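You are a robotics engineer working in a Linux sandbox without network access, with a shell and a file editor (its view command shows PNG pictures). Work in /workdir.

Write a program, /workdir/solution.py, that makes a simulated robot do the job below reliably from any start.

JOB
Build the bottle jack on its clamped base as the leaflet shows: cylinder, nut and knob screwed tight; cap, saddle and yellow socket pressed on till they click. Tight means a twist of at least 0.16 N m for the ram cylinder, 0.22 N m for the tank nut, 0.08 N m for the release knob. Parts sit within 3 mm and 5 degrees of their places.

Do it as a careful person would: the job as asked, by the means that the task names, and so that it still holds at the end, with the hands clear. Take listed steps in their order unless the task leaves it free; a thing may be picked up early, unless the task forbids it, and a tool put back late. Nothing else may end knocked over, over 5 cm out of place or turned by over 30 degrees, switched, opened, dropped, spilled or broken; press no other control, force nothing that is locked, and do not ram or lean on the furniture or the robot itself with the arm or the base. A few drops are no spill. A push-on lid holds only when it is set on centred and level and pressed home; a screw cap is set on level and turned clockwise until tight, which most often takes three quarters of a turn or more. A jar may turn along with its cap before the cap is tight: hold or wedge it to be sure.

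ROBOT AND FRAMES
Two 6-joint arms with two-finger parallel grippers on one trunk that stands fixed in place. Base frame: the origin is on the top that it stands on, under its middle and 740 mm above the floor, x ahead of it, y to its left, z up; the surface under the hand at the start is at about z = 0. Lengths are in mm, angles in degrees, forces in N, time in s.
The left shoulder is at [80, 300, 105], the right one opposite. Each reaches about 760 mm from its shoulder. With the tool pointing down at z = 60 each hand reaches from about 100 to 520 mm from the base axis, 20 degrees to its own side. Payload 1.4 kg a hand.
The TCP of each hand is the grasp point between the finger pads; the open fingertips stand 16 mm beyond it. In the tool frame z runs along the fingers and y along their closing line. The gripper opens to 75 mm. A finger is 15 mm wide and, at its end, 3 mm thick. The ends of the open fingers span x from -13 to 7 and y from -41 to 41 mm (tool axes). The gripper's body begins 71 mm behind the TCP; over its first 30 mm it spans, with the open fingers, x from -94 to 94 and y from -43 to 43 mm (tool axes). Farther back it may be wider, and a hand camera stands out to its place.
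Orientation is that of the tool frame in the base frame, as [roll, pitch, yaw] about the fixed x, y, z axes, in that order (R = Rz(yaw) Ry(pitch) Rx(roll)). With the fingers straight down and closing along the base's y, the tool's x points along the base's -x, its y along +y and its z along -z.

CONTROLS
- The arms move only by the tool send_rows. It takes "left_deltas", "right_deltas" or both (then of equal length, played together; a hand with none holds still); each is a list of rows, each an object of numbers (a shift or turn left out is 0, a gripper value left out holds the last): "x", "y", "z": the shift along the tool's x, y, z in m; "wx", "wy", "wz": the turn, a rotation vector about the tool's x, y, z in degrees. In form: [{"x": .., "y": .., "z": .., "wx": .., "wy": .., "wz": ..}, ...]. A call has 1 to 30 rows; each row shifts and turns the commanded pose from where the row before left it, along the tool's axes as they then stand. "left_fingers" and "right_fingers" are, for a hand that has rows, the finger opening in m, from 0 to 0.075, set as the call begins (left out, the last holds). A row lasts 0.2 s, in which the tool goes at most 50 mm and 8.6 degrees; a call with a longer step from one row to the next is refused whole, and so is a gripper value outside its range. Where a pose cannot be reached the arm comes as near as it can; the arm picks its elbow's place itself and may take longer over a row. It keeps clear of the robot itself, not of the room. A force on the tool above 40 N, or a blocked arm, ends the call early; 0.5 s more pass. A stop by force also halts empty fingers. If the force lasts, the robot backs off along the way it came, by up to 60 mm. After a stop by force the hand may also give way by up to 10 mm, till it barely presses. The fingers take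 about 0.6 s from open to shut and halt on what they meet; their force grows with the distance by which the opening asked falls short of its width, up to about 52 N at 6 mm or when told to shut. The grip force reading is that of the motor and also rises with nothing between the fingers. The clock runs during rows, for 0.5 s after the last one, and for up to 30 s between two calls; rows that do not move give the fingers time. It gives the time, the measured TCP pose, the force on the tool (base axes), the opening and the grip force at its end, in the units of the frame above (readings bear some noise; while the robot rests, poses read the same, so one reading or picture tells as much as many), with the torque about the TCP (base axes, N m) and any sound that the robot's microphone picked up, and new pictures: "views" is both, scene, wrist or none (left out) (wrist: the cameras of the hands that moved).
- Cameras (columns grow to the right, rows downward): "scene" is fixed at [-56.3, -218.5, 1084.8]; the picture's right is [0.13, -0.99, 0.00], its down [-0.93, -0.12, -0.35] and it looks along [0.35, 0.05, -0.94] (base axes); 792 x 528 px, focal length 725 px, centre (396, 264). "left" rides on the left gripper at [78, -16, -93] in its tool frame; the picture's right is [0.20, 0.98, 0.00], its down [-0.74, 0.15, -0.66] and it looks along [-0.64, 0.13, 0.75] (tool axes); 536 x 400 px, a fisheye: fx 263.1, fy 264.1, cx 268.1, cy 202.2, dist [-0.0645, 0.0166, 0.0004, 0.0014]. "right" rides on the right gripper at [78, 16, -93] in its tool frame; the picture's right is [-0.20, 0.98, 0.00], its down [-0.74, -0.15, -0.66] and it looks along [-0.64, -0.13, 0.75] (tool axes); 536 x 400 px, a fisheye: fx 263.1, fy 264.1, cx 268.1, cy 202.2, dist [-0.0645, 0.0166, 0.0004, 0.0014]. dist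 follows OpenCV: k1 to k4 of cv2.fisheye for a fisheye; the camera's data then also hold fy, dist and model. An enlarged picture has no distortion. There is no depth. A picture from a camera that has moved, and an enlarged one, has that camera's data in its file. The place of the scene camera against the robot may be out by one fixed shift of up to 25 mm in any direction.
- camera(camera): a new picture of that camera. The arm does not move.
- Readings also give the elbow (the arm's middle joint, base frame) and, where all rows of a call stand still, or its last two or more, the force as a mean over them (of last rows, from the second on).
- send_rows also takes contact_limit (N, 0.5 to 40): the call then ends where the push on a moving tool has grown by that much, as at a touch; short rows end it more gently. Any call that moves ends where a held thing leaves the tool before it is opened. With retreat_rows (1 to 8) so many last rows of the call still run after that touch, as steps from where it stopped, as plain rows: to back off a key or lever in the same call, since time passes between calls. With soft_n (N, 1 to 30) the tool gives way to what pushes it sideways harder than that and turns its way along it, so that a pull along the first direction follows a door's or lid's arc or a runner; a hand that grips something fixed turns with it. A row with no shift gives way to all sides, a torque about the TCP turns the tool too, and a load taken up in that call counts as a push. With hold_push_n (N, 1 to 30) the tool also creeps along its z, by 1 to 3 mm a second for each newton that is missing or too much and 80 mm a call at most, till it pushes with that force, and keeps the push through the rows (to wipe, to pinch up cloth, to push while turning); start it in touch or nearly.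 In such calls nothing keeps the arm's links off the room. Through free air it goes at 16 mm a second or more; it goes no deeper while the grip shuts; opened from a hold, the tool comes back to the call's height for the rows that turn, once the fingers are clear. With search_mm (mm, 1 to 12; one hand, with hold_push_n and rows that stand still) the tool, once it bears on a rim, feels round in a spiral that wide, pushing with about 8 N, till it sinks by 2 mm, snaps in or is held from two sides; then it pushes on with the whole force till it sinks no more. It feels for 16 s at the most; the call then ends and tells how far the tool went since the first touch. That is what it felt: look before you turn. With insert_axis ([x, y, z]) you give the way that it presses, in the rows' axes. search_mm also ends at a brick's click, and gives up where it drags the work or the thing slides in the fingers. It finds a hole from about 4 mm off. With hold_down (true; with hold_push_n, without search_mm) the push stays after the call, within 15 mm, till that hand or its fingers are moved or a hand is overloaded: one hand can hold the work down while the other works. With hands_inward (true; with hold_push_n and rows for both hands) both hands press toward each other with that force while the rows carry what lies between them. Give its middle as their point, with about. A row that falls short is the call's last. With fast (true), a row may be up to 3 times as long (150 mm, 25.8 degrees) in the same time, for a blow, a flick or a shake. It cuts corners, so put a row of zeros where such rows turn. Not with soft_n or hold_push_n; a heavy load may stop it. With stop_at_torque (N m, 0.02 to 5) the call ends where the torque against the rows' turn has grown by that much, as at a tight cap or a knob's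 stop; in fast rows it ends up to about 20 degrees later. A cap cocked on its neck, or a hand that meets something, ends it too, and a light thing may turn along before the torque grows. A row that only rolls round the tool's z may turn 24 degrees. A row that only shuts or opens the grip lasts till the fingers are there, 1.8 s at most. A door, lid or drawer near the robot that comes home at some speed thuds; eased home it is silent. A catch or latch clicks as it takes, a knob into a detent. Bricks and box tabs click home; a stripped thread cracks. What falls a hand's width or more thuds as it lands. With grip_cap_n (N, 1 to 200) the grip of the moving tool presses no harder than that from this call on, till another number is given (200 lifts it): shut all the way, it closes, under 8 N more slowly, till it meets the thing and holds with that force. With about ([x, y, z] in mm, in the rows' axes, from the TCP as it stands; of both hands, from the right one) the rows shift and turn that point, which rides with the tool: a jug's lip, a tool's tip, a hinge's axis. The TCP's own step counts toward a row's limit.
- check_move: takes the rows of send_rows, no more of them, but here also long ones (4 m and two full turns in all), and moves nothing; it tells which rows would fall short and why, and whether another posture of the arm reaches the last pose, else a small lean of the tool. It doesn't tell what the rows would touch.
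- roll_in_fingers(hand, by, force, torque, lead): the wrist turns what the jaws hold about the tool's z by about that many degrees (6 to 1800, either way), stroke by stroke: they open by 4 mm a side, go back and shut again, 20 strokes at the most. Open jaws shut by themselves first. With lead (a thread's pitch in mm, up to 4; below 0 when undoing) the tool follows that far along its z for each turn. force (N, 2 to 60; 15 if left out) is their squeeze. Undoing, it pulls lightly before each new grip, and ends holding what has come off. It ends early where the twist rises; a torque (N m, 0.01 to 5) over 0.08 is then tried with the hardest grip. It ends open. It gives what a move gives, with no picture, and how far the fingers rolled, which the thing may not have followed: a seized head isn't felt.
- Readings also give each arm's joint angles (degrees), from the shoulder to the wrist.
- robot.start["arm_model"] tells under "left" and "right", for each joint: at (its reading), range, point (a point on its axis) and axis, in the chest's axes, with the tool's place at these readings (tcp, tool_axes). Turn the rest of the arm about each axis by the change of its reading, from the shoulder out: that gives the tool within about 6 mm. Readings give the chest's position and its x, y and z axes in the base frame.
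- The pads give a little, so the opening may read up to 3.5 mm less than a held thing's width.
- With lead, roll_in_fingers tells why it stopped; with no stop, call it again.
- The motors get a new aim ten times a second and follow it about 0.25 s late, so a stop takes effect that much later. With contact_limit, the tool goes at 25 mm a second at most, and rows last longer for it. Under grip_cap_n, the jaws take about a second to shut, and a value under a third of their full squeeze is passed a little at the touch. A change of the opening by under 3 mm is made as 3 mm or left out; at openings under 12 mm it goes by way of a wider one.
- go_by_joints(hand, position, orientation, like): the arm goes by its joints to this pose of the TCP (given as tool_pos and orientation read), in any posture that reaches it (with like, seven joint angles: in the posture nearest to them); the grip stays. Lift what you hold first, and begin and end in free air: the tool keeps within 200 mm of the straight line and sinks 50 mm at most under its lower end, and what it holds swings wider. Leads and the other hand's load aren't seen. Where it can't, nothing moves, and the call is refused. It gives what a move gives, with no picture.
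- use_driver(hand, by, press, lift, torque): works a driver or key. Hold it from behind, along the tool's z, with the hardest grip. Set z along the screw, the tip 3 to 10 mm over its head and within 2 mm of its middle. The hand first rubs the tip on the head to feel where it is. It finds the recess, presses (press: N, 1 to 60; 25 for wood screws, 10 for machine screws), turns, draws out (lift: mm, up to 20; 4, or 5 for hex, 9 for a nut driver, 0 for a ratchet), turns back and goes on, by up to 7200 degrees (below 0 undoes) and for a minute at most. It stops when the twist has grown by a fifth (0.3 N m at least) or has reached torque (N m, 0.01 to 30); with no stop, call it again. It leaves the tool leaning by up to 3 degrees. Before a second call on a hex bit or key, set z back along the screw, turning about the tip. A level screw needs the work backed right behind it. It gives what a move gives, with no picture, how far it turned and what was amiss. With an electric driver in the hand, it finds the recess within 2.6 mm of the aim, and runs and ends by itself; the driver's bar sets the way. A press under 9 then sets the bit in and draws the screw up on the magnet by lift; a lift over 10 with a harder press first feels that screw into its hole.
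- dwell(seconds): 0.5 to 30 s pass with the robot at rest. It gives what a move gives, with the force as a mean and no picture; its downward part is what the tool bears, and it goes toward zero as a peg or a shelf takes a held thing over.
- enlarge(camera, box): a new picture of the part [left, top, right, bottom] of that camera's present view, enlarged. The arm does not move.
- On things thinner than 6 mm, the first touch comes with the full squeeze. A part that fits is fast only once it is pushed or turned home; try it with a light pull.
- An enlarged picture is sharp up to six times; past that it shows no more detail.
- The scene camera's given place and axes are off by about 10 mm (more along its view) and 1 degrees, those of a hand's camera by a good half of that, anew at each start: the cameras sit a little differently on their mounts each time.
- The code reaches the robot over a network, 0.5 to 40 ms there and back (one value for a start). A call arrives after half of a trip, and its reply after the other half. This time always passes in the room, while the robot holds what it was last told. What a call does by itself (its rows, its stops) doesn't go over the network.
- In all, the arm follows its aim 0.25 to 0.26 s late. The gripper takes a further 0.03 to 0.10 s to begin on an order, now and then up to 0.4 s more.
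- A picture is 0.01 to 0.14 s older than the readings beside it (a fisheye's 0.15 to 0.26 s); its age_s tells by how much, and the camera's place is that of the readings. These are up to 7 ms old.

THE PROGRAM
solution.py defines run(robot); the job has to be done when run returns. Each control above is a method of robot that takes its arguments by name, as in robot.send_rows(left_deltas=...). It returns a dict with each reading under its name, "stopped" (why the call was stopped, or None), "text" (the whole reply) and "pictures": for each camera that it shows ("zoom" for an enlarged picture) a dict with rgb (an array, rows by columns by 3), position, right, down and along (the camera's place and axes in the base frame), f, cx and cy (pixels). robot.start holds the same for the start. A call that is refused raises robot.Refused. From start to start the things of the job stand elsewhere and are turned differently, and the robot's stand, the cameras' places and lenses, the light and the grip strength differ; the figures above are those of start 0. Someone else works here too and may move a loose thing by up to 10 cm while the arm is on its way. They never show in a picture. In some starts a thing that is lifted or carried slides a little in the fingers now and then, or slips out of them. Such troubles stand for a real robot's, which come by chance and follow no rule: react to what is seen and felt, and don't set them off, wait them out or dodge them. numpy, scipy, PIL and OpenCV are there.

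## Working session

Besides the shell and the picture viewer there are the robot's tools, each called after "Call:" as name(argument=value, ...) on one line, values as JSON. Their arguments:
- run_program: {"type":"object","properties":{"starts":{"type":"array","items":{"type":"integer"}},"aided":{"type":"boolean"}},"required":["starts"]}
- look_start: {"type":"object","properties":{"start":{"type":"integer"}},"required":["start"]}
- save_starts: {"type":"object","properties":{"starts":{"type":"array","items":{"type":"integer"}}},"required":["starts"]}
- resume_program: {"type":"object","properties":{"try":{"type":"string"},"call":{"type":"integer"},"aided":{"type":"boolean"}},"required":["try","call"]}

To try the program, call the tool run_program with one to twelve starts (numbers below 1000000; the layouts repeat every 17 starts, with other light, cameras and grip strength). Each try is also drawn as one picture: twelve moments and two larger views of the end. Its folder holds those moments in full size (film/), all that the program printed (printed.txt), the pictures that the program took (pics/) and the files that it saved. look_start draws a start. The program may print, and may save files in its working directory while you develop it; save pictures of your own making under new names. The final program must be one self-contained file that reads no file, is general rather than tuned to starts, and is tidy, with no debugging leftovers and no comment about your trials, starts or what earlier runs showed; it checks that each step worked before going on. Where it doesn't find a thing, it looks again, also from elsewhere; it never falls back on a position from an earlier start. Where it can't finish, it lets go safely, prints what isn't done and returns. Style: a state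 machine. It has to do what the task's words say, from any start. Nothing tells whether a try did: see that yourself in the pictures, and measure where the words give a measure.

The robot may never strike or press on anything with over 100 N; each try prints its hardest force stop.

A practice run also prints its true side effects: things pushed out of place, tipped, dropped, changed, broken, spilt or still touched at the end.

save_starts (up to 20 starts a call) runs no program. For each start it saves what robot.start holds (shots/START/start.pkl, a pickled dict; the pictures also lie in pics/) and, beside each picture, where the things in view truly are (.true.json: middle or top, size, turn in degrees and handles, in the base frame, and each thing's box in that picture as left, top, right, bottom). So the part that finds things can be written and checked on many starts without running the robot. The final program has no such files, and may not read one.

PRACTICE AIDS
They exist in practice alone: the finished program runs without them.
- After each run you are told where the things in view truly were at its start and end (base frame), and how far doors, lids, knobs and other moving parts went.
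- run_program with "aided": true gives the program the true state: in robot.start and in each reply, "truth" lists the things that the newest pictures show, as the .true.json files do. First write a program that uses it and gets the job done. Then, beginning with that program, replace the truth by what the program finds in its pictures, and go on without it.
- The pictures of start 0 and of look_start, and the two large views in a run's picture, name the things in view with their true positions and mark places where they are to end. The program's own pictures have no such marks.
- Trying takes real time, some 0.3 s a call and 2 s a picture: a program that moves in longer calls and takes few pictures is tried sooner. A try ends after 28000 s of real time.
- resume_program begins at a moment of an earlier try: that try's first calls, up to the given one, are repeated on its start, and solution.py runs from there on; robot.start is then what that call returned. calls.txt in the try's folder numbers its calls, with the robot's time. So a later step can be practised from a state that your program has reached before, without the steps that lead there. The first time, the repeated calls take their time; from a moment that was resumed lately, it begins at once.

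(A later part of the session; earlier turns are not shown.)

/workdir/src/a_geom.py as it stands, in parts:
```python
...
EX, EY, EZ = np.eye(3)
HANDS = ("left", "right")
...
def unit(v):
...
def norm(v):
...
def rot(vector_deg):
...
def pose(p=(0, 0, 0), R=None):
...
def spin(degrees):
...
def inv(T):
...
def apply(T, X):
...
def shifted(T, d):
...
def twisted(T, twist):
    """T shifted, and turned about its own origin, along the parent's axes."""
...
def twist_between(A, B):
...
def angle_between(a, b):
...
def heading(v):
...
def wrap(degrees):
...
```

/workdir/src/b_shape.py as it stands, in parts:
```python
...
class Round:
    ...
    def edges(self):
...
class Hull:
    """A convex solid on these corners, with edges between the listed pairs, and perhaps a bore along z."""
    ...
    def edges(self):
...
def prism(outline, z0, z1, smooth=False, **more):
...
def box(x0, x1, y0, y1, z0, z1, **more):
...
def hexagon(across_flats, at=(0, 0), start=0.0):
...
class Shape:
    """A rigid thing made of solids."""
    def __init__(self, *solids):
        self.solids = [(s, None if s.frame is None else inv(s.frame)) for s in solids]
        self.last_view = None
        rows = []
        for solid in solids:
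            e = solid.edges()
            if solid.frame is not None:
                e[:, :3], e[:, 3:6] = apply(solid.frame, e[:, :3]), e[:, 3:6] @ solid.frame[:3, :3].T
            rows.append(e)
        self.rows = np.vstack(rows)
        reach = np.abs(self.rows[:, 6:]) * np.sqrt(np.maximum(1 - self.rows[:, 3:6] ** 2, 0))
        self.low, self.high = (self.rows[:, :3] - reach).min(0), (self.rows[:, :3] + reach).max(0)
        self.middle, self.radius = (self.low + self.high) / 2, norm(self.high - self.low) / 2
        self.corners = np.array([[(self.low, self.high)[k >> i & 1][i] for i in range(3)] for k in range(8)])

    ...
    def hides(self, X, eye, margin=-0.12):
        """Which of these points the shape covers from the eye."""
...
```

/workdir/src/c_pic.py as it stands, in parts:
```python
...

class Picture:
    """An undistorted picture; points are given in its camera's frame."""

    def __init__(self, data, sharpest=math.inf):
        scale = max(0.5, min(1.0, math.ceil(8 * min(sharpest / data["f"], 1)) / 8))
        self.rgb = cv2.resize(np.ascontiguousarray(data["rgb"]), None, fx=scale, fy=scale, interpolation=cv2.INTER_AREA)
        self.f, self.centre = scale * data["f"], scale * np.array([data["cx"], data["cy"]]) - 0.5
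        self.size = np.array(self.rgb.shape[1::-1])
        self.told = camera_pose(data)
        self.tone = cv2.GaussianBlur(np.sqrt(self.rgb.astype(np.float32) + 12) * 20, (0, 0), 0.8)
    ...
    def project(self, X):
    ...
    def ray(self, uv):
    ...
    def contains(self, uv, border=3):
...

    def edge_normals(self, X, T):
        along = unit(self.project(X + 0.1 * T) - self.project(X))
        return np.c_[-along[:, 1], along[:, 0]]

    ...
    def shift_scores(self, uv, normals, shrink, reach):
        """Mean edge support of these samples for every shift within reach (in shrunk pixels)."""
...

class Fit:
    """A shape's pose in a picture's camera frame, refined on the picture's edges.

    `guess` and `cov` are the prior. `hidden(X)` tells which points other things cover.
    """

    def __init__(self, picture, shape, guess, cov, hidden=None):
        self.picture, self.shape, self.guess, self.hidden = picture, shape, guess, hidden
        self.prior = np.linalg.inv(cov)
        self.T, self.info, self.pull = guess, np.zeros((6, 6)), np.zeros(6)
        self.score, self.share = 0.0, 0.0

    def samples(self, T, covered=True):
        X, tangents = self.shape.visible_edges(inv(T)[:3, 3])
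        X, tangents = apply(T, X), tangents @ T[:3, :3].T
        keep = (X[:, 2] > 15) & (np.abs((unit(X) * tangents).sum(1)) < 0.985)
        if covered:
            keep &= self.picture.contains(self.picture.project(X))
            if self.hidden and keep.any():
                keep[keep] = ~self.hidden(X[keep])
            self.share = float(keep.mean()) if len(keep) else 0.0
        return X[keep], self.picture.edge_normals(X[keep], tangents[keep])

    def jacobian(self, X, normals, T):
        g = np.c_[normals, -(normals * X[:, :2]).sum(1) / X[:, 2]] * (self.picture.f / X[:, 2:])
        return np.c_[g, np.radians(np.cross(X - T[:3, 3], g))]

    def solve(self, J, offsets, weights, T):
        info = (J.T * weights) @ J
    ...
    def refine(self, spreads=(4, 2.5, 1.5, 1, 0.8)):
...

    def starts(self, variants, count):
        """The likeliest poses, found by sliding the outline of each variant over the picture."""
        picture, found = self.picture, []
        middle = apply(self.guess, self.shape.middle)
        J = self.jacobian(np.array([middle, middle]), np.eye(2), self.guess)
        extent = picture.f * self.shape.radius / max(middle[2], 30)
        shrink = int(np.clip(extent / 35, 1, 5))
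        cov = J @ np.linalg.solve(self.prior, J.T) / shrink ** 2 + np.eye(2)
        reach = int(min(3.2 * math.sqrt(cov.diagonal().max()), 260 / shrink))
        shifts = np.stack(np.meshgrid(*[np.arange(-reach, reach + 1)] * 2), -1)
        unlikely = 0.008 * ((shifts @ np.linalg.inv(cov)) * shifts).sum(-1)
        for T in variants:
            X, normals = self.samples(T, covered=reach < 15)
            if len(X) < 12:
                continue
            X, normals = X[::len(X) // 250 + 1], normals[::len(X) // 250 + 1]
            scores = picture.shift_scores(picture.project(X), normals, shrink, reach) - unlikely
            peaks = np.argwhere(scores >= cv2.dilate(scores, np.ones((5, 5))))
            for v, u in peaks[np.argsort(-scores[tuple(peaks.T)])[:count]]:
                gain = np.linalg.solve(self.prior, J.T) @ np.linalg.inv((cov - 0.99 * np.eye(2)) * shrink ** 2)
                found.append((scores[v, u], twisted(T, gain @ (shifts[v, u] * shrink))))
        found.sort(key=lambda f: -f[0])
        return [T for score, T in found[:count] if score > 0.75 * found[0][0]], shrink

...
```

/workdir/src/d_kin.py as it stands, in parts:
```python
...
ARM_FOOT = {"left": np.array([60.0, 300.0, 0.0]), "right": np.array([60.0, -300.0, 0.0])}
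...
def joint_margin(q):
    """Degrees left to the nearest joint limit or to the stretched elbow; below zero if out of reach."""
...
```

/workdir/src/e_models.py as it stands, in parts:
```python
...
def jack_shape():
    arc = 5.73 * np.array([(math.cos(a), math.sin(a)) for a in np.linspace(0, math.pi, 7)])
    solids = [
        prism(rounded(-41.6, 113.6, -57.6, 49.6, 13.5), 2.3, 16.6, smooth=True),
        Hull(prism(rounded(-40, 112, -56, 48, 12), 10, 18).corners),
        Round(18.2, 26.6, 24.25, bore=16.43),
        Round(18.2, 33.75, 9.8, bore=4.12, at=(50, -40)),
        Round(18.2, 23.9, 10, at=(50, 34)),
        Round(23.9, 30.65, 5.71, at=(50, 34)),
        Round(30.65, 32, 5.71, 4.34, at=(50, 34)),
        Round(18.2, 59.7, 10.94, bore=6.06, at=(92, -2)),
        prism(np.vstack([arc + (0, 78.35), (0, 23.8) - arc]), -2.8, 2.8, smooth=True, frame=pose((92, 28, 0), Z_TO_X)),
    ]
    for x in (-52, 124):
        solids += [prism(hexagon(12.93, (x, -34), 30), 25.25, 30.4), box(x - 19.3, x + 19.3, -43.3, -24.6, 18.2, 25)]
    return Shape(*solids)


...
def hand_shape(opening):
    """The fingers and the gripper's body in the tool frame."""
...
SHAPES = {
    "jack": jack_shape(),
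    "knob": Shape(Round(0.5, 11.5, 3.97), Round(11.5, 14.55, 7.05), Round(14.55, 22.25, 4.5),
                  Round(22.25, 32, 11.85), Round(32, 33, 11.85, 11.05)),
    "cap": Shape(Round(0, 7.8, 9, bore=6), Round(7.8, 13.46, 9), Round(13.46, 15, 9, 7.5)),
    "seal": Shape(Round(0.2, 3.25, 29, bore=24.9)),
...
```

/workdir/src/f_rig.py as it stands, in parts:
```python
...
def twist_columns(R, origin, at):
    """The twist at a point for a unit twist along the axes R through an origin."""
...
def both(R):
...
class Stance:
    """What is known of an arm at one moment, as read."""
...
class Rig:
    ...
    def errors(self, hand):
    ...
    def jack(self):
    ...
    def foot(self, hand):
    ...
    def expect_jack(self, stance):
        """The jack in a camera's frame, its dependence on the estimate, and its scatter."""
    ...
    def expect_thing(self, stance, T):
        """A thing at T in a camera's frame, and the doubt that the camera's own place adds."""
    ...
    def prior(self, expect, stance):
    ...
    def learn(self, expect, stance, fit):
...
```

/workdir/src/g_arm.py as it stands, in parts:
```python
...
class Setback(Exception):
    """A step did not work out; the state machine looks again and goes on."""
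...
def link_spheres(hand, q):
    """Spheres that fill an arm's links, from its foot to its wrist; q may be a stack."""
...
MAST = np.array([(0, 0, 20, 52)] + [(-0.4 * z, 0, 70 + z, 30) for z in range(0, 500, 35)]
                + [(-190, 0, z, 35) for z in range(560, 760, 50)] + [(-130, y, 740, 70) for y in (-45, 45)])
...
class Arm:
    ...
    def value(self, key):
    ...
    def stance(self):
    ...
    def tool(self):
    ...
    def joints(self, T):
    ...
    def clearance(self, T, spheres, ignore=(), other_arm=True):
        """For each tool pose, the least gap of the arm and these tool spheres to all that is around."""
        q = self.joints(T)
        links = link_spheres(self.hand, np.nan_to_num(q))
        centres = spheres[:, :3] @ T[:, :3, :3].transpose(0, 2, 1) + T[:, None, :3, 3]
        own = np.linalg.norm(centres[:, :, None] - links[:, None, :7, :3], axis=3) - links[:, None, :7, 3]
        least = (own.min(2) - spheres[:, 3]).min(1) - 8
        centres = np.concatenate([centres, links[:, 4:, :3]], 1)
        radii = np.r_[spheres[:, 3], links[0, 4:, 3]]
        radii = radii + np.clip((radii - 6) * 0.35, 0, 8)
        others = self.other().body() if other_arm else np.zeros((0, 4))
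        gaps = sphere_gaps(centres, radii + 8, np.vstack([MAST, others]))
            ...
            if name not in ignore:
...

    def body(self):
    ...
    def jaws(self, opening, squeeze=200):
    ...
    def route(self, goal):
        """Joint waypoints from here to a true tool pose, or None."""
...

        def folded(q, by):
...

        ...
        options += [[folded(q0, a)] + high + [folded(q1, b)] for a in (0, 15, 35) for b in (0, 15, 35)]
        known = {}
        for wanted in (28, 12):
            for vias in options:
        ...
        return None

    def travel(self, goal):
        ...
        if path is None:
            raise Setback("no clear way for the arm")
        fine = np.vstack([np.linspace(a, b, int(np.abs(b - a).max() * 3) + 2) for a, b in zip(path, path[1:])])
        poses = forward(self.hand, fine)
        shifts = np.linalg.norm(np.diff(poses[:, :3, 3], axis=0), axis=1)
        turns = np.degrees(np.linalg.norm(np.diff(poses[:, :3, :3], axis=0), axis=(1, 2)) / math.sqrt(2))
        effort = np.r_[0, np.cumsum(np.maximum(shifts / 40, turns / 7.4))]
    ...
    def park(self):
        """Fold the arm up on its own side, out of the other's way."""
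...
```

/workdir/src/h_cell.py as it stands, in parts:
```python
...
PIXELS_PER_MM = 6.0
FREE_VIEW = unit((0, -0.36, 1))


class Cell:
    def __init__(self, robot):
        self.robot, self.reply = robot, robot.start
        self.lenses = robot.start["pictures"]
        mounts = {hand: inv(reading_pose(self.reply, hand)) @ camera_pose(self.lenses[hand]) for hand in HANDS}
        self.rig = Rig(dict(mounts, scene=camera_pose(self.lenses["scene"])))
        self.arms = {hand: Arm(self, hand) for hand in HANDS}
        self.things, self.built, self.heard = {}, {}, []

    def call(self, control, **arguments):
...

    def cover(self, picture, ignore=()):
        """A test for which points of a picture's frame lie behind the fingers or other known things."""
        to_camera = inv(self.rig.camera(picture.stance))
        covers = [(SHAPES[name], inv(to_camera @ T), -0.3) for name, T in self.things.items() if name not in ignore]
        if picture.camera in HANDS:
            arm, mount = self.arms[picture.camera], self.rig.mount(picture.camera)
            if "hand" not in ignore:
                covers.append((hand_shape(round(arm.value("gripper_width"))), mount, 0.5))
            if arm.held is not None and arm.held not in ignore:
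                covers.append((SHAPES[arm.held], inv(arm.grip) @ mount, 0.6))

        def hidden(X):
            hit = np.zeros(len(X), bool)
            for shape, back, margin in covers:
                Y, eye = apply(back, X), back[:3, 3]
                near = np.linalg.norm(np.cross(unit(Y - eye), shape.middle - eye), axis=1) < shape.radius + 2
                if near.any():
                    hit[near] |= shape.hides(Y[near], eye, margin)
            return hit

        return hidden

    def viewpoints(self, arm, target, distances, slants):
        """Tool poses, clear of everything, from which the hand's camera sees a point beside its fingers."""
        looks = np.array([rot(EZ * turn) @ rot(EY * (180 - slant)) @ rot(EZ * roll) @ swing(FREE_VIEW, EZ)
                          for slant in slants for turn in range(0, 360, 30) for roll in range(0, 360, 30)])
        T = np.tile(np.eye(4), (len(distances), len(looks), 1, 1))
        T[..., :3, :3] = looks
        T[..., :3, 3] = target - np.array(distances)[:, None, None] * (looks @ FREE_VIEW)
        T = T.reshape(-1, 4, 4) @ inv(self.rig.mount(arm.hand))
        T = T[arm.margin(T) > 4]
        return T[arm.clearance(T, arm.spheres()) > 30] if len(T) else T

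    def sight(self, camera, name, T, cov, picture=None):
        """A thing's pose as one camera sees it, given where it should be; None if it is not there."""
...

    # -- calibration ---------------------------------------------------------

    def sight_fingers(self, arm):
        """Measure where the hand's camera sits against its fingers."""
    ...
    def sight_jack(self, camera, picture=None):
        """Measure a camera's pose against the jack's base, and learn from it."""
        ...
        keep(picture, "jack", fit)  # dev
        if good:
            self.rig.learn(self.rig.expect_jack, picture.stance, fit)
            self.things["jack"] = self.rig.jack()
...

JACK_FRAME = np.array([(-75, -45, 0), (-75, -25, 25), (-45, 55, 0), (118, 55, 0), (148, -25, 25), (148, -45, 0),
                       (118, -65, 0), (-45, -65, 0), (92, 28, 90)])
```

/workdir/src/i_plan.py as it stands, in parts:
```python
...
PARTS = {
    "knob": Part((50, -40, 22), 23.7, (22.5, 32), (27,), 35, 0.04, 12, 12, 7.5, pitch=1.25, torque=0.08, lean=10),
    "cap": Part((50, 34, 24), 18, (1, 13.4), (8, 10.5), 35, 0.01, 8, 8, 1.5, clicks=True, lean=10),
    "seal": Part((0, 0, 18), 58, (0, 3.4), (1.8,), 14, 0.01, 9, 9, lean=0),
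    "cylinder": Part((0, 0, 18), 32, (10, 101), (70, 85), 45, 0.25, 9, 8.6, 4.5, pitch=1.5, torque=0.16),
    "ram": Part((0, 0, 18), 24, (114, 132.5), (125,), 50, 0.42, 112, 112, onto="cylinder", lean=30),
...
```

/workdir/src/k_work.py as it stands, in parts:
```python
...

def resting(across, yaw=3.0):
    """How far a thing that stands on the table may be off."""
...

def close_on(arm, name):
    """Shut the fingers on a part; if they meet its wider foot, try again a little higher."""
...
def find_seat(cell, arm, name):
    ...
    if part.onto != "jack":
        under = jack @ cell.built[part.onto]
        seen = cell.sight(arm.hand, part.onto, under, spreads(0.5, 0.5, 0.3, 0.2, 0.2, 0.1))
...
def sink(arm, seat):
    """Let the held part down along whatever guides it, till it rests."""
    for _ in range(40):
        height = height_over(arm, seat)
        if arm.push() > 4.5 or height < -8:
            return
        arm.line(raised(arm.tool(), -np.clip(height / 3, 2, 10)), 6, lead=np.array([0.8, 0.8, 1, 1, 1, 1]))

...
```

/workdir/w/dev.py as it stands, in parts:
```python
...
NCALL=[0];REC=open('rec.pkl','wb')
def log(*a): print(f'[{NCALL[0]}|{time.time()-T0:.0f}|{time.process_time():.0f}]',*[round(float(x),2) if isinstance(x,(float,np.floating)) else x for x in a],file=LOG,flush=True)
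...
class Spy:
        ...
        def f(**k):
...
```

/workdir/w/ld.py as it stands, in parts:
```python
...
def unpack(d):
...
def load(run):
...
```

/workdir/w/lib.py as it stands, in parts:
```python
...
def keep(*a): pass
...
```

View /workdir/w/t.png

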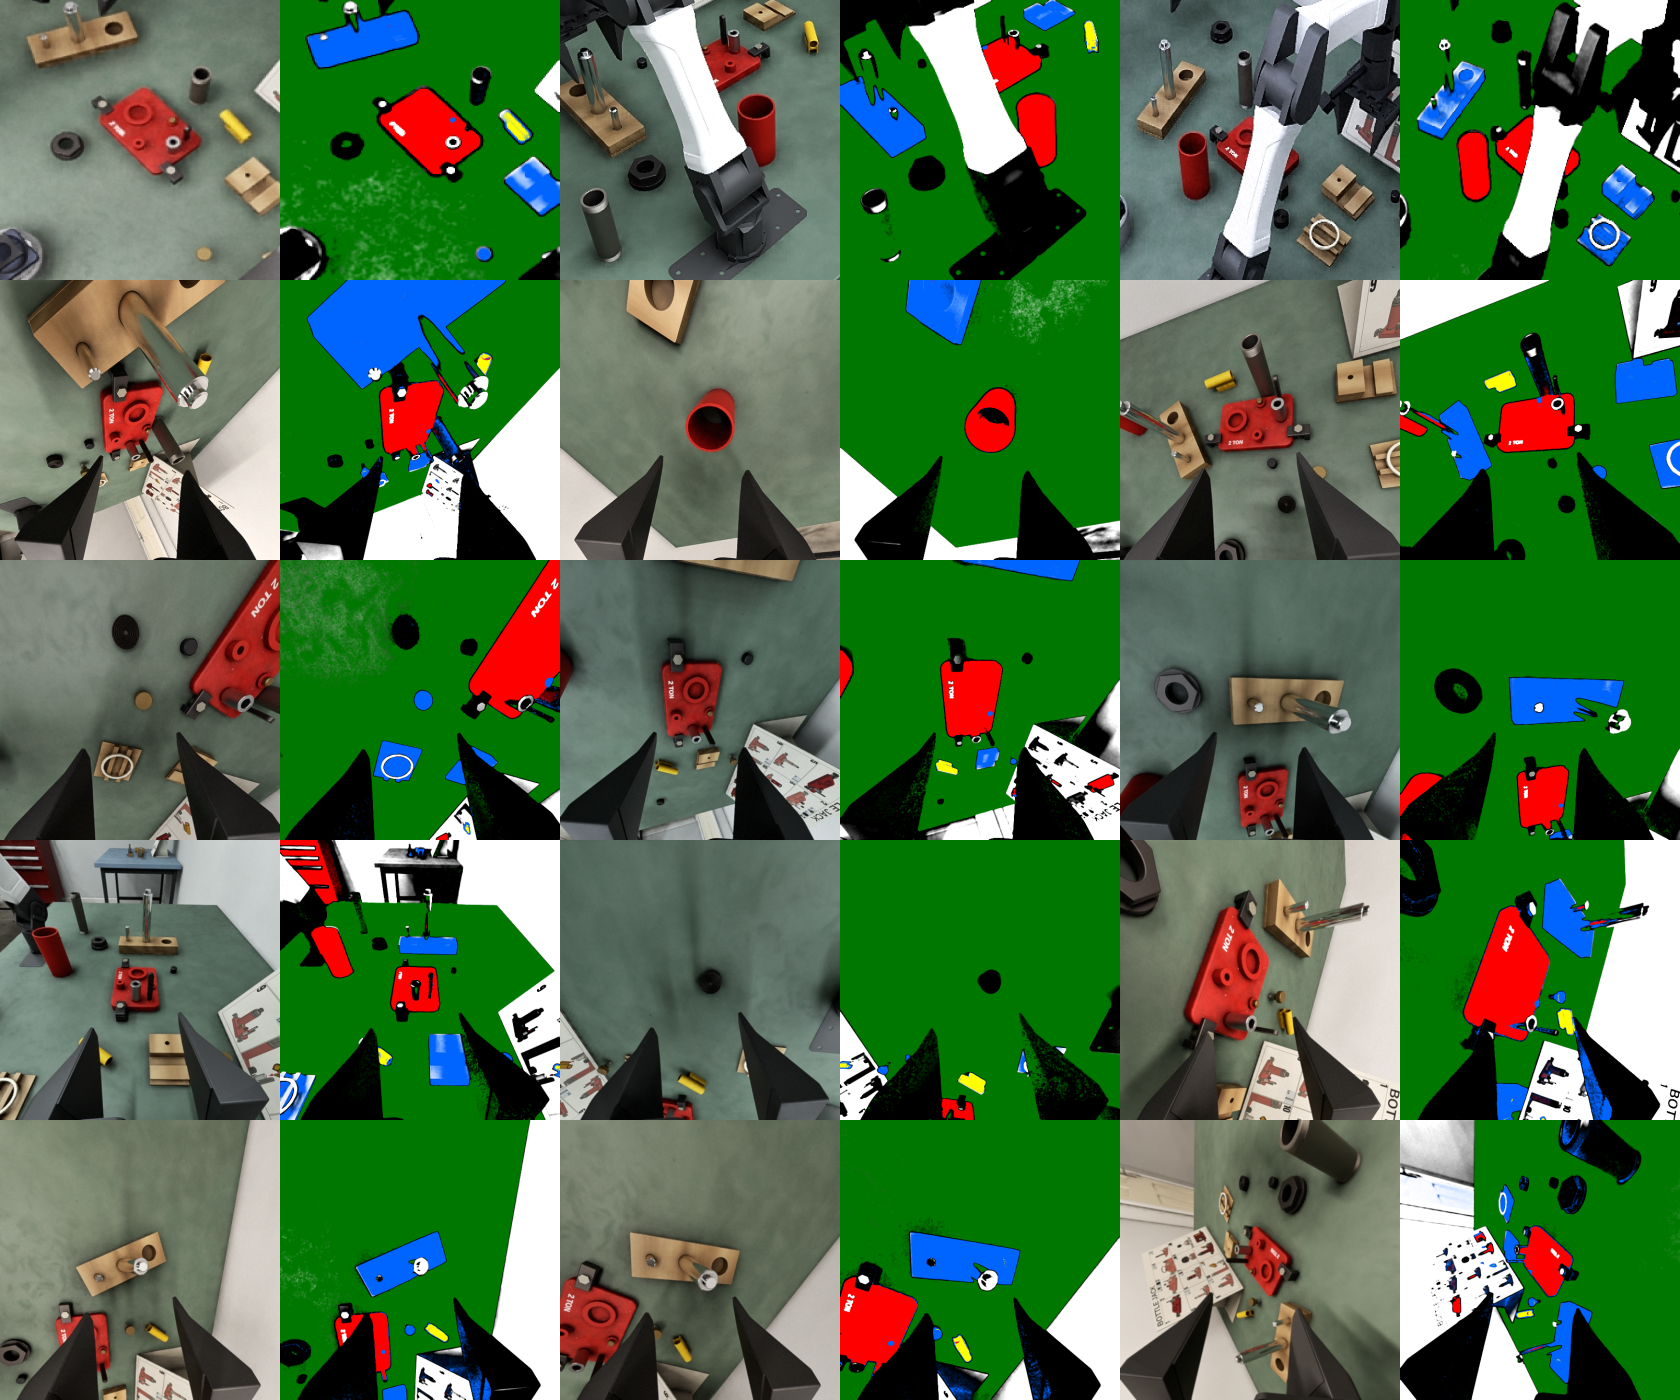

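```bash
cd /workdir; python3 - <<'E'
import re
s=open('src/c_pic.py').read()
s=s.replace('''class Picture:
''','''CELLS = 12


def ramp(x, low, high):
    return np.clip((x - low) / (high - low), 0, 1)


class Picture:
''',1)
s=s.replace('''    def edge_normals(self, X, T):''','''    @functools.cached_property
    def colours(self):
        """How far each pixel shows each colour, from 0 to 1. Green is the table."""
        smooth = cv2.GaussianBlur(self.rgb.astype(np.float32), (0, 0), 0.8)
        (r, g, b), light = np.log(smooth + 6).transpose(2, 0, 1), smooth.mean(2)
        green = ramp(2 * g - r - b, 0.07, 0.15) * ramp(g - r, -0.02, 0.04) * ramp(light, 25, 45)
        light /= np.median(light[green > 0.8]) if (green > 0.8).mean() > 0.1 else 110
        red, plain = ramp(r - g, 0.5, 0.75), ramp(r - b, 0.6, 0.4)
        return {"green": green, "red": red, "yellow": ramp(g - b, 0.65, 0.95) * (1 - red),
                "tan": ramp(r - g, 0.04, 0.12) * ramp(r - b, 0.22, 0.36) * ramp(g - b, 1.3, 1.0) * (1 - red),
                "black": plain * np.maximum((1 - green) * ramp(light, 1.1, 0.85), ramp(light, 0.5, 0.35)),
                "steel": plain * np.maximum(1 - green, ramp(light, 0.8, 0.6)),
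                "white": ramp(r - b, 0.36, 0.22) * ramp(light, 1.2, 1.45)}

    def edge_normals(self, X, T):''',1)
i=s.index('class Fit:')
s=s[:i]+'''class Fit:
    """A shape's pose in a picture's camera frame, refined on the picture's edges.

    `guess` and `cov` are the prior. `hidden(X)` tells which points other things cover, and
    `alike(X)` which of them things of the same colour cover. `score` tells how well the edges
    agree, `fill` how well the colour fills the outline, and `share` how much is in view.
    """

    def __init__(self, picture, shape, guess, cov, hidden=None, colour=None, alike=None):
        self.picture, self.shape, self.guess = picture, shape, guess
        self.hidden, self.colour, self.alike = hidden, colour, alike
        self.prior = np.linalg.inv(cov)
        self.T, self.info, self.pull = guess, np.zeros((6, 6)), np.zeros(6)
        self.score, self.fill, self.share = 0.0, 0.0, 0.0
        self.middle = apply(guess, shape.middle)
        self.extent = picture.f * shape.radius / max(self.middle[2], 30)
        J = self.jacobian(np.array([self.middle] * 2), np.eye(2), guess)
        self.scatter = J @ cov @ J.T + 0.01 * np.eye(2)
        self.gain = cov @ J.T @ np.linalg.inv(self.scatter)

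'''+s[s.index('    def samples(self'):s.index('    def starts(self')]+'''    def shifts(self, step, limit):
        """The grid of pixel shifts that the prior allows, and how unlikely each is."""
        cov = self.scatter + step ** 2 * np.eye(2)
        reach = int(min(3.2 * math.sqrt(cov.diagonal().max()) / step, limit))
        shifts = step * np.stack(np.meshgrid(*[np.arange(-reach, reach + 1)] * 2), -1)
        return shifts, 0.008 * ((shifts @ np.linalg.inv(cov)) * shifts).sum(-1)

    def edge_starts(self, variants, count, shrink):
        """The likeliest poses, found by sliding the edges of each variant over the picture."""
        (shifts, unlikely), found = self.shifts(shrink, 260 / shrink), []
        for T in variants:
            X, normals = self.samples(T, covered=len(shifts) < 30)
            if len(X) < 12:
                continue
            X, normals = X[::len(X) // 250 + 1], normals[::len(X) // 250 + 1]
            scores = self.picture.shift_scores(self.picture.project(X), normals, shrink, len(shifts) // 2) - unlikely
            peaks = np.argwhere(scores >= cv2.dilate(scores, np.ones((5, 5))))
            for v, u in peaks[np.argsort(-scores[tuple(peaks.T)])[:count]]:
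                found.append((scores[v, u], twisted(T, self.gain @ shifts[v, u])))
        found.sort(key=lambda f: -f[0])
        return [T for score, T in found[:count] if score > 0.75 * found[0][0]]

    @functools.cached_property
    def window(self):
        """A coarse grid of sight lines around the guess, and how far each shows the thing's colour."""
        picture, step = self.picture, self.extent / CELLS
        half = len(self.shifts(step, 3 * CELLS)[0]) // 2 + 18
        uv = picture.project(self.middle) + step * np.stack(np.meshgrid(*[np.arange(-half, half + 1)] * 2), -1)
        colour = cv2.blur(picture.colours[self.colour], (int(step / 2) | 1,) * 2)
        colour, rays = cv2.remap(colour, uv.astype(np.float32), None, cv2.INTER_LINEAR), picture.ray(uv)
        flat = rays.reshape(-1, 3)
        unseen = (self.hidden(flat * norm(self.middle)) | self.alike(flat * FAR)).reshape(colour.shape)
        return rays, np.where(unseen | ~picture.contains(uv, 0), np.float32(0.4), colour)

    def stencil(self, T, rays):
        """Weights that average over the shape's silhouette, less the average over its fringe."""
        back = inv(T)
        inside = self.shape.hides(apply(back, FAR * rays.reshape(-1, 3)), back[:3, 3], 0)
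        inside = inside.reshape(rays.shape[:2]).astype(np.float32)
        fringe = cv2.dilate(inside, cv2.getStructuringElement(cv2.MORPH_ELLIPSE, (5, 5))) - inside
        return inside / max(inside.sum(), 1) - fringe / max(fringe.sum(), 1)

    def colour_starts(self, variants):
        """For each variant, how well and where its silhouette fits the colour best; the best first."""
        (rays, colour), found = self.window, []
        shifts, unlikely = self.shifts(self.extent / CELLS, 3 * CELLS)
        reach = len(shifts) // 2
        for T in variants:
            scores = cv2.matchTemplate(colour, self.stencil(T, rays[reach:-reach, reach:-reach]), cv2.TM_CCORR) - unlikely
            found.append((float(scores.max()), twisted(T, self.gain @ shifts.reshape(-1, 2)[scores.argmax()])))
        return sorted(found, key=lambda f: -f[0])

    def merit(self):
        if self.colour:
            self.fill = float((self.stencil(self.T, self.window[0]) * self.window[1]).sum())
        off = twist_between(self.guess, self.T)
        return self.score * min(1.0, 0.6 + self.share) + 0.6 * self.fill - 0.003 * off @ self.prior @ off

    def search(self, variants=None, count=3):
        """The best of the fits from several starts."""
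        variants, shrink, fits = variants or [self.guess], int(np.clip(self.extent / 35, 1, 5)), []
        starts = self.edge_starts(variants, count, shrink)
        if self.colour:
            starts += [T for score, T in self.colour_starts(variants)[:1] if score > 0.4]
        for self.T in starts:
            self.refine([2.0 * shrink, 1.3 * shrink, 0.8 * shrink + 0.5, 0.4 * shrink + 0.6])
            fits.append((self.merit(), self.T))
        if fits:
            self.T = max(fits, key=lambda fit: fit[0])[1]
            self.refine((1.5, 1, 0.8)).merit()
        return self

    def good(self):
        return self.share > 0.15 and self.score > (0.3 if self.fill > 0.7 else 0.42)


def spreads(*sigmas):
    return np.diag(np.square(np.array(sigmas, float)))


'''
s=s.replace("CELLS = 12\n","CELLS = 12      # silhouette cells to a shape's radius\nFAR = 4000.0\n")
open('src/c_pic.py','w').write(s)

s=open('src/e_models.py').read()
s=s.replace('''    for x in (-52, 124):
        solids += [prism(hexagon(12.93, (x, -34), 30), 25.25, 30.4), box(x - 19.3, x + 19.3, -43.3, -24.6, 18.2, 25)]
''','''    for x, heel in ((-52, -67), (124, 139)):
        solids += [prism(hexagon(12.93, (x, -34), 30), 25.25, 30.4), box(x - 19.3, x + 19.3, -43.3, -24.6, 18.2, 25),
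                   Hull(box(heel - 4, heel + 4, -43, -25, 0, 18).corners)]
''')
s=s.rstrip()+'''
COLOURS = {"jack": "red", "leaflet": "white", "rack": "tan", "rest": "tan", "stand": "tan", "ram": "steel",
           "plunger": "steel", "seal": "white", "tank": "red", "socket": "yellow", "nut": "black",
           "cylinder": "steel", "saddle": "black", "cap": "black", "knob": "tan"}
TILTS = {"knob": (68, 180), "cap": (90, 180), "cylinder": (90,), "ram": (90,), "tank": (90,), "nut": (180,),
         "saddle": (90, 180), "plunger": (90,), "socket": (90, -90)}
HOLDERS = {"ram": ("rack", (0, -7, 6)), "plunger": ("rack", (0, -65, 6)), "seal": ("rest", (0, 0, 12))}


def laid(name, tilt, turn):
    """A thing's pose on the table, with its middle over the origin."""
    shape, R = SHAPES[name], rot(EZ * turn) @ rot(EY * tilt)
    low = (shape.rows[shape.rows[:, 6] == 0, :3] @ R[2]).min() if tilt else 0.0
    return pose(-R @ shape.middle * (1, 1, 0) - low * EZ, R)


@functools.lru_cache(maxsize=None)
def rest_poses(name):
    """The ways in which a thing can stand or lie on the table; the upright ones first."""
    alike = {"jack": 360, "stand": 360, "socket": 360, "rack": 360, "rest": 180, "nut": 60}.get(name, 1)
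    return [laid(name, tilt, turn) for tilt in (0, *TILTS.get(name, ()))
            for turn in range(0, 360 if tilt % 180 else alike, 12)]


'''
open('src/e_models.py','w').write(s)
E
grep -n "starts(" -r src w/*.py | head
```

```text
src/c_pic.py:179:    def edge_starts(self, variants, count, shrink):
src/c_pic.py:214:    def colour_starts(self, variants):
src/c_pic.py:233:        starts = self.edge_starts(variants, count, shrink)
src/c_pic.py:235:            starts += [T for score, T in self.colour_starts(variants)[:1] if score > 0.4]
```

```bash
cd /workdir; python3 - <<'E'
s=open('src/h_cell.py').read()
s=s.replace('''FREE_VIEW = unit((0, -0.36, 1))
''','''FREE_VIEW = unit((0, -0.36, 1))
FOOT_PLATES = Shape(*(box(x - 38, x + 38, y - 102, y + 102, 0, 3) for x, y, _ in ARM_FOOT.values()))
JACK_FRAME = np.array([(-75, -45, 0), (-75, -25, 25), (-45, 55, 0), (118, 55, 0), (148, -25, 25), (148, -45, 0),
                       (118, -65, 0), (-45, -65, 0), (92, 28, 90)])
GREYS = {"black", "steel", "white", "any"}


def resting(across, yaw=3.0):
    """How far a thing that rests on the table may be off."""
    return spreads(across, across, 0.3, 0.2, 0.2, yaw)
''')
s=s[:s.rindex('JACK_FRAME = ')]
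s=s.replace('''        self.things, self.built, self.heard = {}, {}, []
''','''        self.things, self.built, self.heard = {}, [], []
        self.unknown_height = SHAPES["leaflet"].high[2]
        self.chance = np.random.default_rng(0)
''')
a=s.index('    def cover(self');b=s.index('    def viewpoints')
s=s[:a]+'''    def cover(self, picture, ignore=()):
        """A test for which points of a picture's frame lie behind the robot or known things."""
        to_camera = inv(self.rig.camera(picture.stance))
        covers = [(SHAPES[name], inv(to_camera @ T), -0.3) for name, T in self.things.items() if name not in ignore]
        spheres = np.zeros((0, 4))
        if "robot" not in ignore:
            covers.append((FOOT_PLATES, inv(to_camera), 0))
            spheres = np.vstack([MAST] + [link_spheres(hand, arm.q)[0, :12] if hand == picture.camera else arm.body()
                                          for hand, arm in self.arms.items()])
        if picture.camera in HANDS and "robot" not in ignore:
            arm, mount = self.arms[picture.camera], self.rig.mount(picture.camera)
            covers.append((hand_shape(round(arm.value("gripper_width"))), mount, 0.5))
            if arm.held is not None and arm.held not in ignore:
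                covers.append((SHAPES[arm.held], inv(arm.grip) @ mount, 0.6))
        centres, radii = apply(to_camera, spheres[:, :3]), spheres[:, 3]
        in_view = picture.contains(picture.project(centres), -2 * picture.f * (radii / np.maximum(centres[:, 2], 1))[:, None])
        centres, radii = centres[in_view], radii[in_view]

        def hidden(X):
            along = np.clip(unit(X) @ centres.T, 0, None)
            hit = (((centres ** 2).sum(1) - along ** 2 < radii ** 2) & (along < np.linalg.norm(X, axis=1)[:, None])).any(1)
            for shape, back, margin in covers:
                Y, eye = apply(back, X), back[:3, 3]
                near = np.linalg.norm(np.cross(unit(Y - eye), shape.middle - eye), axis=1) < shape.radius + 2
                if near.any():
                    hit[near] |= shape.hides(Y[near], eye, margin)
            return hit

        return hidden

'''+s[b:]
a=s.index('    def sight(self');b=s.index('    # -- calibration')
s=s[:a]+'''    def go_to_first(self, arm, poses):
        """Take a hand to the first of these poses that it has a clear way to."""
        if len(poses):
            arm.other().park()
        for T in poses[:5]:
            path = arm.route(T)
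            if path is not None:
                arm.follow(path)
                return True
        return False

    def look_at(self, target, distances, slants, name=None, shun=()):
        """Bring a hand's camera to where it has a point in plain view, away from shunned places; gives the hand."""
        options = []
        for arm in self.arms.values():
            poses = self.viewpoints(arm, target, distances, slants)
            if not len(poses):
                continue
            eyes = (poses @ self.rig.mount(arm.hand))[:, :3, 3]
            costs = (np.abs(arm.joints(poses) - arm.q).max(1) / 200 + np.linalg.norm(eyes - target, axis=1) / 150
                     + abs(norm(target - ARM_FOOT[arm.hand]) - 350) / 150 - unit(eyes - target)[:, 2])
            spots = target + np.vstack([np.eye(3), -np.eye(3)[:2]]) * (0.6 * SHAPES[name].radius if name else 5)
            X, E = np.repeat(spots, len(eyes), 0), np.tile(eyes, (len(spots), 1))
            for other, T in self.things.items():
                if other != name:
                    costs += SHAPES[other].hides(apply(inv(T), X), apply(inv(T), E), 0).reshape(len(spots), -1).sum(0)
            for place in shun:
                costs += 3 * ramp(unit(eyes - target) @ unit(place - target), 0.6, 1)
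            options.append((costs.min(), arm, poses[np.argsort(costs)]))
        for _, arm, poses in sorted(options, key=lambda option: option[0]):
            if self.go_to_first(arm, poses):
                return arm.hand
        return "scene"

    def eye(self, camera):
        return self.rig.camera(self.stance(camera))[:3, 3]

    def fit(self, picture, name, T, cov):
        """An unrefined fit of a thing that should be at T."""
        eye = self.rig.camera(picture.stance)
        guess, doubt = self.rig.expect_thing(picture.stance, T)
        return self.fit_in_view(picture, name, guess, 2 * doubt + both(eye).T @ cov @ both(eye))

    def fit_in_view(self, picture, name, guess, cov):
        colour = COLOURS[name]
        unlike = [other for other, its in dict(COLOURS, robot="black").items()
                  if its != colour and "any" not in (its, colour) and not {its, colour} <= GREYS]
        return Fit(picture, SHAPES[name], guess, cov, self.cover(picture, [name]), colour, self.cover(picture, [name] + unlike))

    def place(self, fit):
        """A fitted pose in the base frame."""
        return self.rig.camera(fit.picture.stance) @ fit.T

    def sight(self, camera, name, T, cov):
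        """A thing's pose as one camera sees it, given where it should be; None if it is not there."""
        shape = SHAPES[name]
        spare = 3 + 2.5 * np.sqrt(cov.diagonal()[:3])
        picture = self.shoot(camera, apply(T, shape.corners) + unit((shape.corners - shape.middle) @ T[:3, :3].T) * spare)
        fit = self.fit(picture, name, T, cov)
        turns = (0, -12, 12, -24, 24) if name == "nut" and cov[5, 5] > 100 else (0,)
        fit.search([fit.guess @ spin(turn) for turn in turns], 2 + len(turns))
        log("sight", camera, name, fit.score, fit.fill, fit.share, twist_between(T, self.place(fit)))  # dev
        keep(picture, name, fit)  # dev
        return self.place(fit) if fit.good() else None

    def sight_held(self, arm, slide, pivot):
        """Measure how a hand holds its part, which may have slid (mm) and pivoted (degrees) between the pads."""
        shape, mount = SHAPES[arm.held], self.rig.mount(arm.hand)
        corners = shape.corners + unit(shape.corners - shape.middle) * (2 + 1.5 * slide)
        picture = self.shoot(arm.hand, apply(arm.tool() @ arm.grip, corners))
        lever = both(mount).T @ twist_columns(np.eye(3), 4 * EZ, arm.grip[:3, 3])
        cov = lever @ spreads(slide, 0.4, slide, 0.5, pivot, 0.5) @ lever.T
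        variants = [inv(mount) @ pose(4 * EZ, rot(EY * a)) @ pose(-4 * EZ) @ arm.grip
                    for a in sorted(range(-3 * int(pivot / 1.2), 3 * int(pivot / 1.2) + 1, 3), key=abs)]
        fit = self.fit_in_view(picture, arm.held, variants[0], cov).search(variants)
        log("held", arm.held, fit.score, fit.fill, fit.share, twist_between(arm.tool() @ arm.grip, arm.tool() @ mount @ fit.T))  # dev
        keep(picture, arm.held + "_held", fit)  # dev
        if fit.good():
            arm.grip = mount @ fit.T
        return fit.good()

'''+s[b:]
a=s.index('        if good:\n            self.rig.learn(self.rig.expect_jack')
s=s[:a]+'''        return self.learn_from(fit) if good else None

    def learn_from(self, fit):
        """Add a fit of the jack to the calibration; what is known of the things moves along with the jack."""
        before = self.rig.jack()
        self.rig.learn(self.rig.expect_jack, fit.picture.stance, fit)
        self.things = {name: self.rig.jack() @ inv(before) @ T for name, T in dict(self.things, jack=before).items()}
        return self.place(fit)

    def calibrate(self, arm):
        """Look at the fingers, then at the jack from the postures that tell most about the arm's errors."""
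        def news(T):
            _, J, scatter = self.rig.expect_jack(Stance(arm.hand, arm.joints(T)))
            return np.linalg.slogdet(J @ self.rig.cov @ J.T + 3 * scatter)[1] - np.linalg.slogdet(scatter)[1]

        openings, sightings = [25, 75], 0
        for _ in range(12):
            poses = self.viewpoints(arm, apply(self.rig.jack(), (36, 0, 20)), (280, 350, 430, 520), (15, 32, 48, 60))
            poses = sorted(self.chance.permutation(poses)[:12], key=news, reverse=True)
            if not self.go_to_first(arm, poses):
                continue
            if openings and arm.jaws(openings[0]) and self.sight_fingers(arm):
                openings.pop(0)
            sightings += self.sight_jack(arm.hand) is not None
            if sightings >= 5 and not openings:
                break
        return sightings >= 2


'''
open('src/h_cell.py','w').write(s)

s=open('src/g_arm.py').read()
s=s.replace('''        least = (own.min(2) - spheres[:, 3]).min(1) - 8
''','''        least = (own.min(2) - spheres[:, 3]).min(1) - 8
        if self.cell.unknown_height:
            least = np.minimum(least, (centres[..., 2] - spheres[:, 3]).min(1) + 15 - self.cell.unknown_height)
''')
s=s.replace('''            raise Setback("no clear way for the arm")
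        fine =''','''            raise Setback("no clear way for the arm")
        self.follow(path)

    def follow(self, path):
        fine =''')
s=s.replace('''        known = {}
        for wanted in (28, 12):''','''        for _ in range(40):
            via = (q0 + q1) / 2 + self.cell.chance.normal((0, -15, -20, 0, 0, 0), (25, 20, 20, 25, 30, 40))
            options += [[folded(q0, a), via, folded(q1, a)] for a in (0, 15) if joint_margin(via) > 2]
        known = {}
        for wanted in (28, 12):''')
open('src/g_arm.py','w').write(s)

s=open('src/k_work.py').read()
a=s.index('def resting');b=s.index('def close_on')
s=s[:a]+s[b:]
s=s.replace("under = jack @ cell.built[part.onto]","under = jack @ pose(PARTS[part.onto].seat)")
open('src/k_work.py','w').write(s)
s=open('src/e_models.py').read()
s=s.replace('"leaflet": "white"','"leaflet": "any"')
open('src/e_models.py','w').write(s)
s=open('src/b_shape.py').read()
s=s.replace('''        self.low, self.high = (self.rows[:, :3] - reach).min(0), (self.rows[:, :3] + reach).max(0)
''','''        points = np.vstack([self.rows[:, :3] - reach, self.rows[:, :3] + reach]
                           + [s.corners for s in solids if isinstance(s, Hull) and s.frame is None])
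        self.low, self.high = points.min(0), points.max(0)
''')
open('src/b_shape.py','w').write(s)
E
cat > src/h_find.py <<'E'
# ---------------------------------------------------------------------------
# Finding things: by colour and silhouette first, then by their edges
# ---------------------------------------------------------------------------

def in_reach(points):
    points = np.atleast_2d(points)
    return (cdist(points[:, :2], [foot[:2] for foot in ARM_FOOT.values()]).min(1) < 760) & (points[:, 0] > -120)


def around(middle, radius):
    return middle + radius * unit(list(itertools.product((-1, 0, 1), repeat=3)))


def on_level(eye, toward, height):
    """Where the sight line from an eye toward a point comes down to a height."""
    return eye + (toward - eye) * (height - eye[2]) / min(toward[2] - eye[2], -1e-6)


TABLE_GRID = np.array([(x, y, 10.0) for x in range(-100, 830, 40) for y in range(-1040, 1041, 40)])
TABLE_GRID = TABLE_GRID[in_reach(TABLE_GRID)]


class Finder:
    def __init__(self, cell):
        self.cell = cell

    def uncovered(self, picture):
        """The pixels that show neither the robot nor a known thing."""
        uv = np.stack(np.meshgrid(*[np.arange(2, n, 4) for n in picture.size]), -1)
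        covered = self.cell.cover(picture)(FAR * picture.ray(uv).reshape(-1, 3)).reshape(uv.shape[:2])
        return cv2.resize(cv2.dilate(covered.astype(np.uint8), np.ones((3, 3))), tuple(picture.size)) == 0

    def seeds(self, picture, name, free):
        """The middles of patches on the table that have a thing's colour and about its size."""
        shape, eye = SHAPES[name], self.cell.rig.camera(picture.stance)
        if name == "leaflet":
            middles = apply(self.cell.rig.jack(), [(x, 230, shape.middle[2]) for x in range(-400, 401, 200)])
            return middles[picture.contains(picture.project(apply(inv(eye), middles)), -60)]
        mask, middles = (picture.colours[COLOURS[name]] > 0.5) & free, []
        for u, v, w, h, area in cv2.connectedComponentsWithStats(mask.astype(np.uint8))[2][1:]:
            if area < 16 or picture.colours["green"][max(v - 4, 0):v + h + 4, max(u - 4, 0):u + w + 4].mean() < 0.1:
                continue
            middle = on_level(eye[:3, 3], apply(eye, picture.ray((u + w / 2, v + h / 2))), shape.middle[2])
            extent = picture.f * shape.radius / max(apply(inv(eye), middle)[2], 30)
            if in_reach(middle)[0] and 0.4 < math.hypot(w, h) / extent < 5 and area > 0.07 * extent ** 2:
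                middles.append(middle)
        return middles[:12]

    def silhouettes(self, picture, name, middle, doubt, poses=None):
        """The poses of a thing near a point, each with how well its silhouette fits; the best first."""
        cell, shape = self.cell, SHAPES[name]
        eye = cell.rig.camera(picture.stance)
        if name == "leaflet":
            poses = [laid(name, 0, cell.rig.x[2] + turn) for turn in range(-24, 25, 6)]
        poses = [shifted(T, on_level(eye[:3, 3], middle, apply(T, shape.middle)[2]) * (1, 1, 0))
                 for T in poses or rest_poses(name)]
        fit = cell.fit(picture, name, poses[0], resting(doubt, 0.2))
        return [(score, eye @ T) for score, T in fit.colour_starts([inv(eye) @ T for T in poses])]

    def examine(self, camera, name, middle, doubt):
        """Fits of the ways in which a thing may rest near a point, from an enlarged picture; the best first."""
        cell, shape, fits = self.cell, SHAPES[name], []
        picture = cell.shoot(camera, around(middle, 1.1 * shape.radius + 2 * doubt))
        starts, tried = self.silhouettes(picture, name, middle, doubt), []
        for score, T in starts:
            if len(tried) < 4 and score > max(starts[0][0] - 0.2, 0.25) and all(norm(twist_between(T, U)[3:]) > 20 for U in tried):
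                tried.append(T)
                fits.append(cell.fit(picture, name, T, resting(2 + shape.radius / 15, 8)).search(count=1))
        fits.sort(key=lambda fit: -fit.merit() - 0.06 * (cell.place(fit)[2, 2] > 0.9))
        for fit in fits[:1]:  # dev
            log("examine", camera, name, cell.place(fit)[:3, 3], [(round(f.score, 2), round(f.fill, 2), round(f.share, 2), round(angle_between(cell.place(f)[:3, 2], EZ))) for f in fits])  # dev
            keep(picture, name + "_x", fit)  # dev
        return fits

    @staticmethod
    def convincing(name, fit):
        needed = {"leaflet": 0.8, "jack": 1.05, "ram": 0.95, "plunger": 0.95, "cylinder": 1.0}.get(name, 1.15)
        return fit.good() and fit.share > 0.5 and fit.score + fit.fill > needed

    def scan(self, picture):
        """Put on record those of the missing things that a picture shows."""
        cell, free = self.cell, self.uncovered(picture)
        for name in COLOURS:
            if name in cell.things or name in [arm.held for arm in cell.arms.values()]:
                continue
            if self.find_on_holder(picture, name) or self.find_on_table(picture, name, free):
                log("found", name, cell.things[name][:3, 3], heading(cell.things[name][:3, 0]))  # dev
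                free = self.uncovered(picture)
            if "jack" not in cell.things:
                return

    def find_on_holder(self, picture, name):
        cell, (holder, place) = self.cell, HOLDERS.get(name, (None, None))
        if holder not in cell.things:
            return False
        T = cell.things[holder] @ pose(place)
        fit = cell.fit(picture, name, T, resting(3))
        fit.samples(fit.guess)
        seen = cell.sight(picture.camera, name, T, resting(3)) if fit.share > 0.5 else None
        if seen is not None:
            cell.things[name] = seen
        return seen is not None

    def find_on_table(self, picture, name, free):
        cell, shape = self.cell, SHAPES[name]
        options = [self.silhouettes(picture, name, seed, shape.radius / 3)[0] for seed in self.seeds(picture, name, free)]
        least = {"any": 0.3, "steel": 0.4}.get(COLOURS[name], 0.5)
        for score, T in sorted(options, key=lambda option: -option[0])[:2]:
            fits = self.examine(picture.camera, name, apply(T, shape.middle), 2 + shape.radius / 10) if score > least else []
            if fits and self.convincing(name, fits[0]):
                T = cell.things[name] = cell.place(fits[0])
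                if name == "jack":
                    cell.rig.x[:3] = cell.rig.mean[:3] = T[0, 3], T[1, 3], heading(T[:3, 0])
                    cell.learn_from(fits[0])
                return True
        return False

    def search(self, names, centre, span, looks):
        """Look around a point, with the scene camera and then from place to place, till these things are found."""
        cell, eyes = self.cell, []
        wanted = 1 / (1 + (np.linalg.norm(TABLE_GRID - centre, axis=1) / span) ** 4)
        for k in range(looks):
            if all(name in cell.things for name in names):
                return True
            target = TABLE_GRID[((cdist(TABLE_GRID, TABLE_GRID) < 170) @ wanted).argmax()]
            if k == 0:
                picture = cell.shoot("scene", around(centre, 1.8 * span) * (1, 1, 0.25))
            else:
                camera = cell.look_at(target, (380, 470, 560), (12, 30, 45), shun=eyes[-3:])
                picture = cell.shoot(camera, None if camera in HANDS else around(target, 220))
                eyes.append(cell.eye(camera))
            keep_wide(cell, picture)  # dev
            self.scan(picture)
            X = apply(inv(cell.rig.camera(picture.stance)), TABLE_GRID)
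            seen = picture.contains(picture.project(X), 25) & ~cell.cover(picture)(X)
            wanted *= 1 - 0.9 * seen * ramp(picture.f / np.maximum(X[:, 2], 1), 0.3, 0.6)
            wanted *= 1 - 0.5 * (k > 0) * (np.linalg.norm(TABLE_GRID - target, axis=1) < 120)
        return all(name in cell.things for name in names)


E
cat >> w/dev.py <<'E'
def keep_wide(c,p):
    os.makedirs('ov',exist_ok=True);im=p.rgb[:,:,::-1].copy();cv2.putText(im,f'{NCALL[0]}',(5,25),0,.9,(255,0,255),2);cv2.imwrite(f'ov/{NCALL[0]:04d}_wide.jpg',im);log('wide',p.camera)
E
echo "def keep_wide(*a): pass" >> w/lib.py
cat > w/a7.py <<'E'
"""offline finder test on saved wide pictures (zoom = crop of the same picture)"""
from ld import *
def setup(run):
    o=load(run);s=int(run.split('start')[1])
    class R: start=pickle.load(open(f'/workdir/shots/{s}/start.pkl','rb'))
    c=Cell(R);c.rig=o['rig'];return o,c
def use(c,p):
    for h,a in c.arms.items(): a.q=np.array([55.0 if h=='left' else -55.0,-25,-10,-8,0,0])
    if p.stance: c.arms[p.camera].q=p.stance.q;c.reply[p.camera+'_gripper_width']=p.opening
    def shoot(camera,points=None):
        uv=np.clip(p.project(apply(inv(c.rig.camera(p.stance)),points)),0,p.size-1);lo=uv.min(0).astype(int);hi=np.maximum(uv.max(0).astype(int)+1,lo+8)
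        z=Picture(dict(rgb=p.rgb[lo[1]:hi[1],lo[0]:hi[0]],f=p.f,cx=p.centre[0]+.5-lo[0],cy=p.centre[1]+.5-lo[1],position=p.told[:3,3],right=p.told[:3,0],down=p.told[:3,1],along=p.told[:3,2]));z.camera,z.stance,z.grain=p.camera,p.stance,p.grain;return z
    c.shoot=shoot
if __name__=='__main__':
  import lib;lib.log=lambda *a:None
  for run in sys.argv[1:]:
    o,c=setup(run);F=Finder(c);res={};t=time.time()
    for i,d in enumerate(o['wide']):
        p=unpack(d);use(c,p);c.things={'jack':c.rig.jack()};F.scan(p)
        for n,T in c.things.items():
            if n!='jack': res.setdefault(n,[]).append((i,*(apply(T,SHAPES[n].middle)[:2]-o['truth'][n]['centre'][:2]),wrap(heading(T[:3,0])-o['truth'][n]['yaw'])*(n in('rack','stand','socket','leaflet')),angle_between(T[:3,2],EZ)))
    m=np.median(np.vstack(list(res.values())),0)[1:3];print(run,m,(time.time()-t)/len(o['wide']))
    for n,v in res.items():
        v=np.array(v);v[:,1:3]-=m;bad=(np.hypot(*v[:,1:3].T)>14)|(abs(v[:,3])>10)|(v[:,4]>10);print(' ',n,len(v),'bad',v[bad].round().astype(int).tolist())
E
cd w; python3 a7.py 008_start0 008_start4 008_start16
```

```text
Traceback (most recent call last):
  File "/workdir/w/a7.py", line 19, in <module>
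    p=unpack(d);use(c,p);c.things={'jack':c.rig.jack()};F.scan(p)
                                                        ~~~~~~^^^
  File "/workdir/src/h_find.py", line 86, in scan
    if self.find_on_holder(picture, name) or self.find_on_table(picture, name, free):
                                             ~~~~~~~~~~~~~~~~~~^^^^^^^^^^^^^^^^^^^^^
  File "/workdir/src/h_find.py", line 106, in find_on_table
    options = [self.silhouettes(picture, name, seed, shape.radius / 3)[0] for seed in self.seeds(picture, name, free)]
               ~~~~~~~~~~~~~~~~^^^^^^^^^^^^^^^^^^^^^^^^^^^^^^^^^^^^^^^
  File "/workdir/src/h_find.py", line 58, in silhouettes
    return [(score, eye @ T) for score, T in fit.colour_starts([inv(eye) @ T for T in poses])]
                                             ~~~~~~~~~~~~~~~~~^^^^^^^^^^^^^^^^^^^^^^^^^^^^^^^
  File "/workdir/src/c_pic.py", line 216, in colour_starts
    (rays, colour), found = self.window, []
                            ^^^^^^^^^^^
  File "/workdir/src/c_pic.py", line 200, in window
    colour = cv2.blur(picture.colours[self.colour], (int(step / 2) | 1,) * 2)
                      ~~~~~~~~~~~~~~~^^^^^^^^^^^^^
KeyError: 'any'
```

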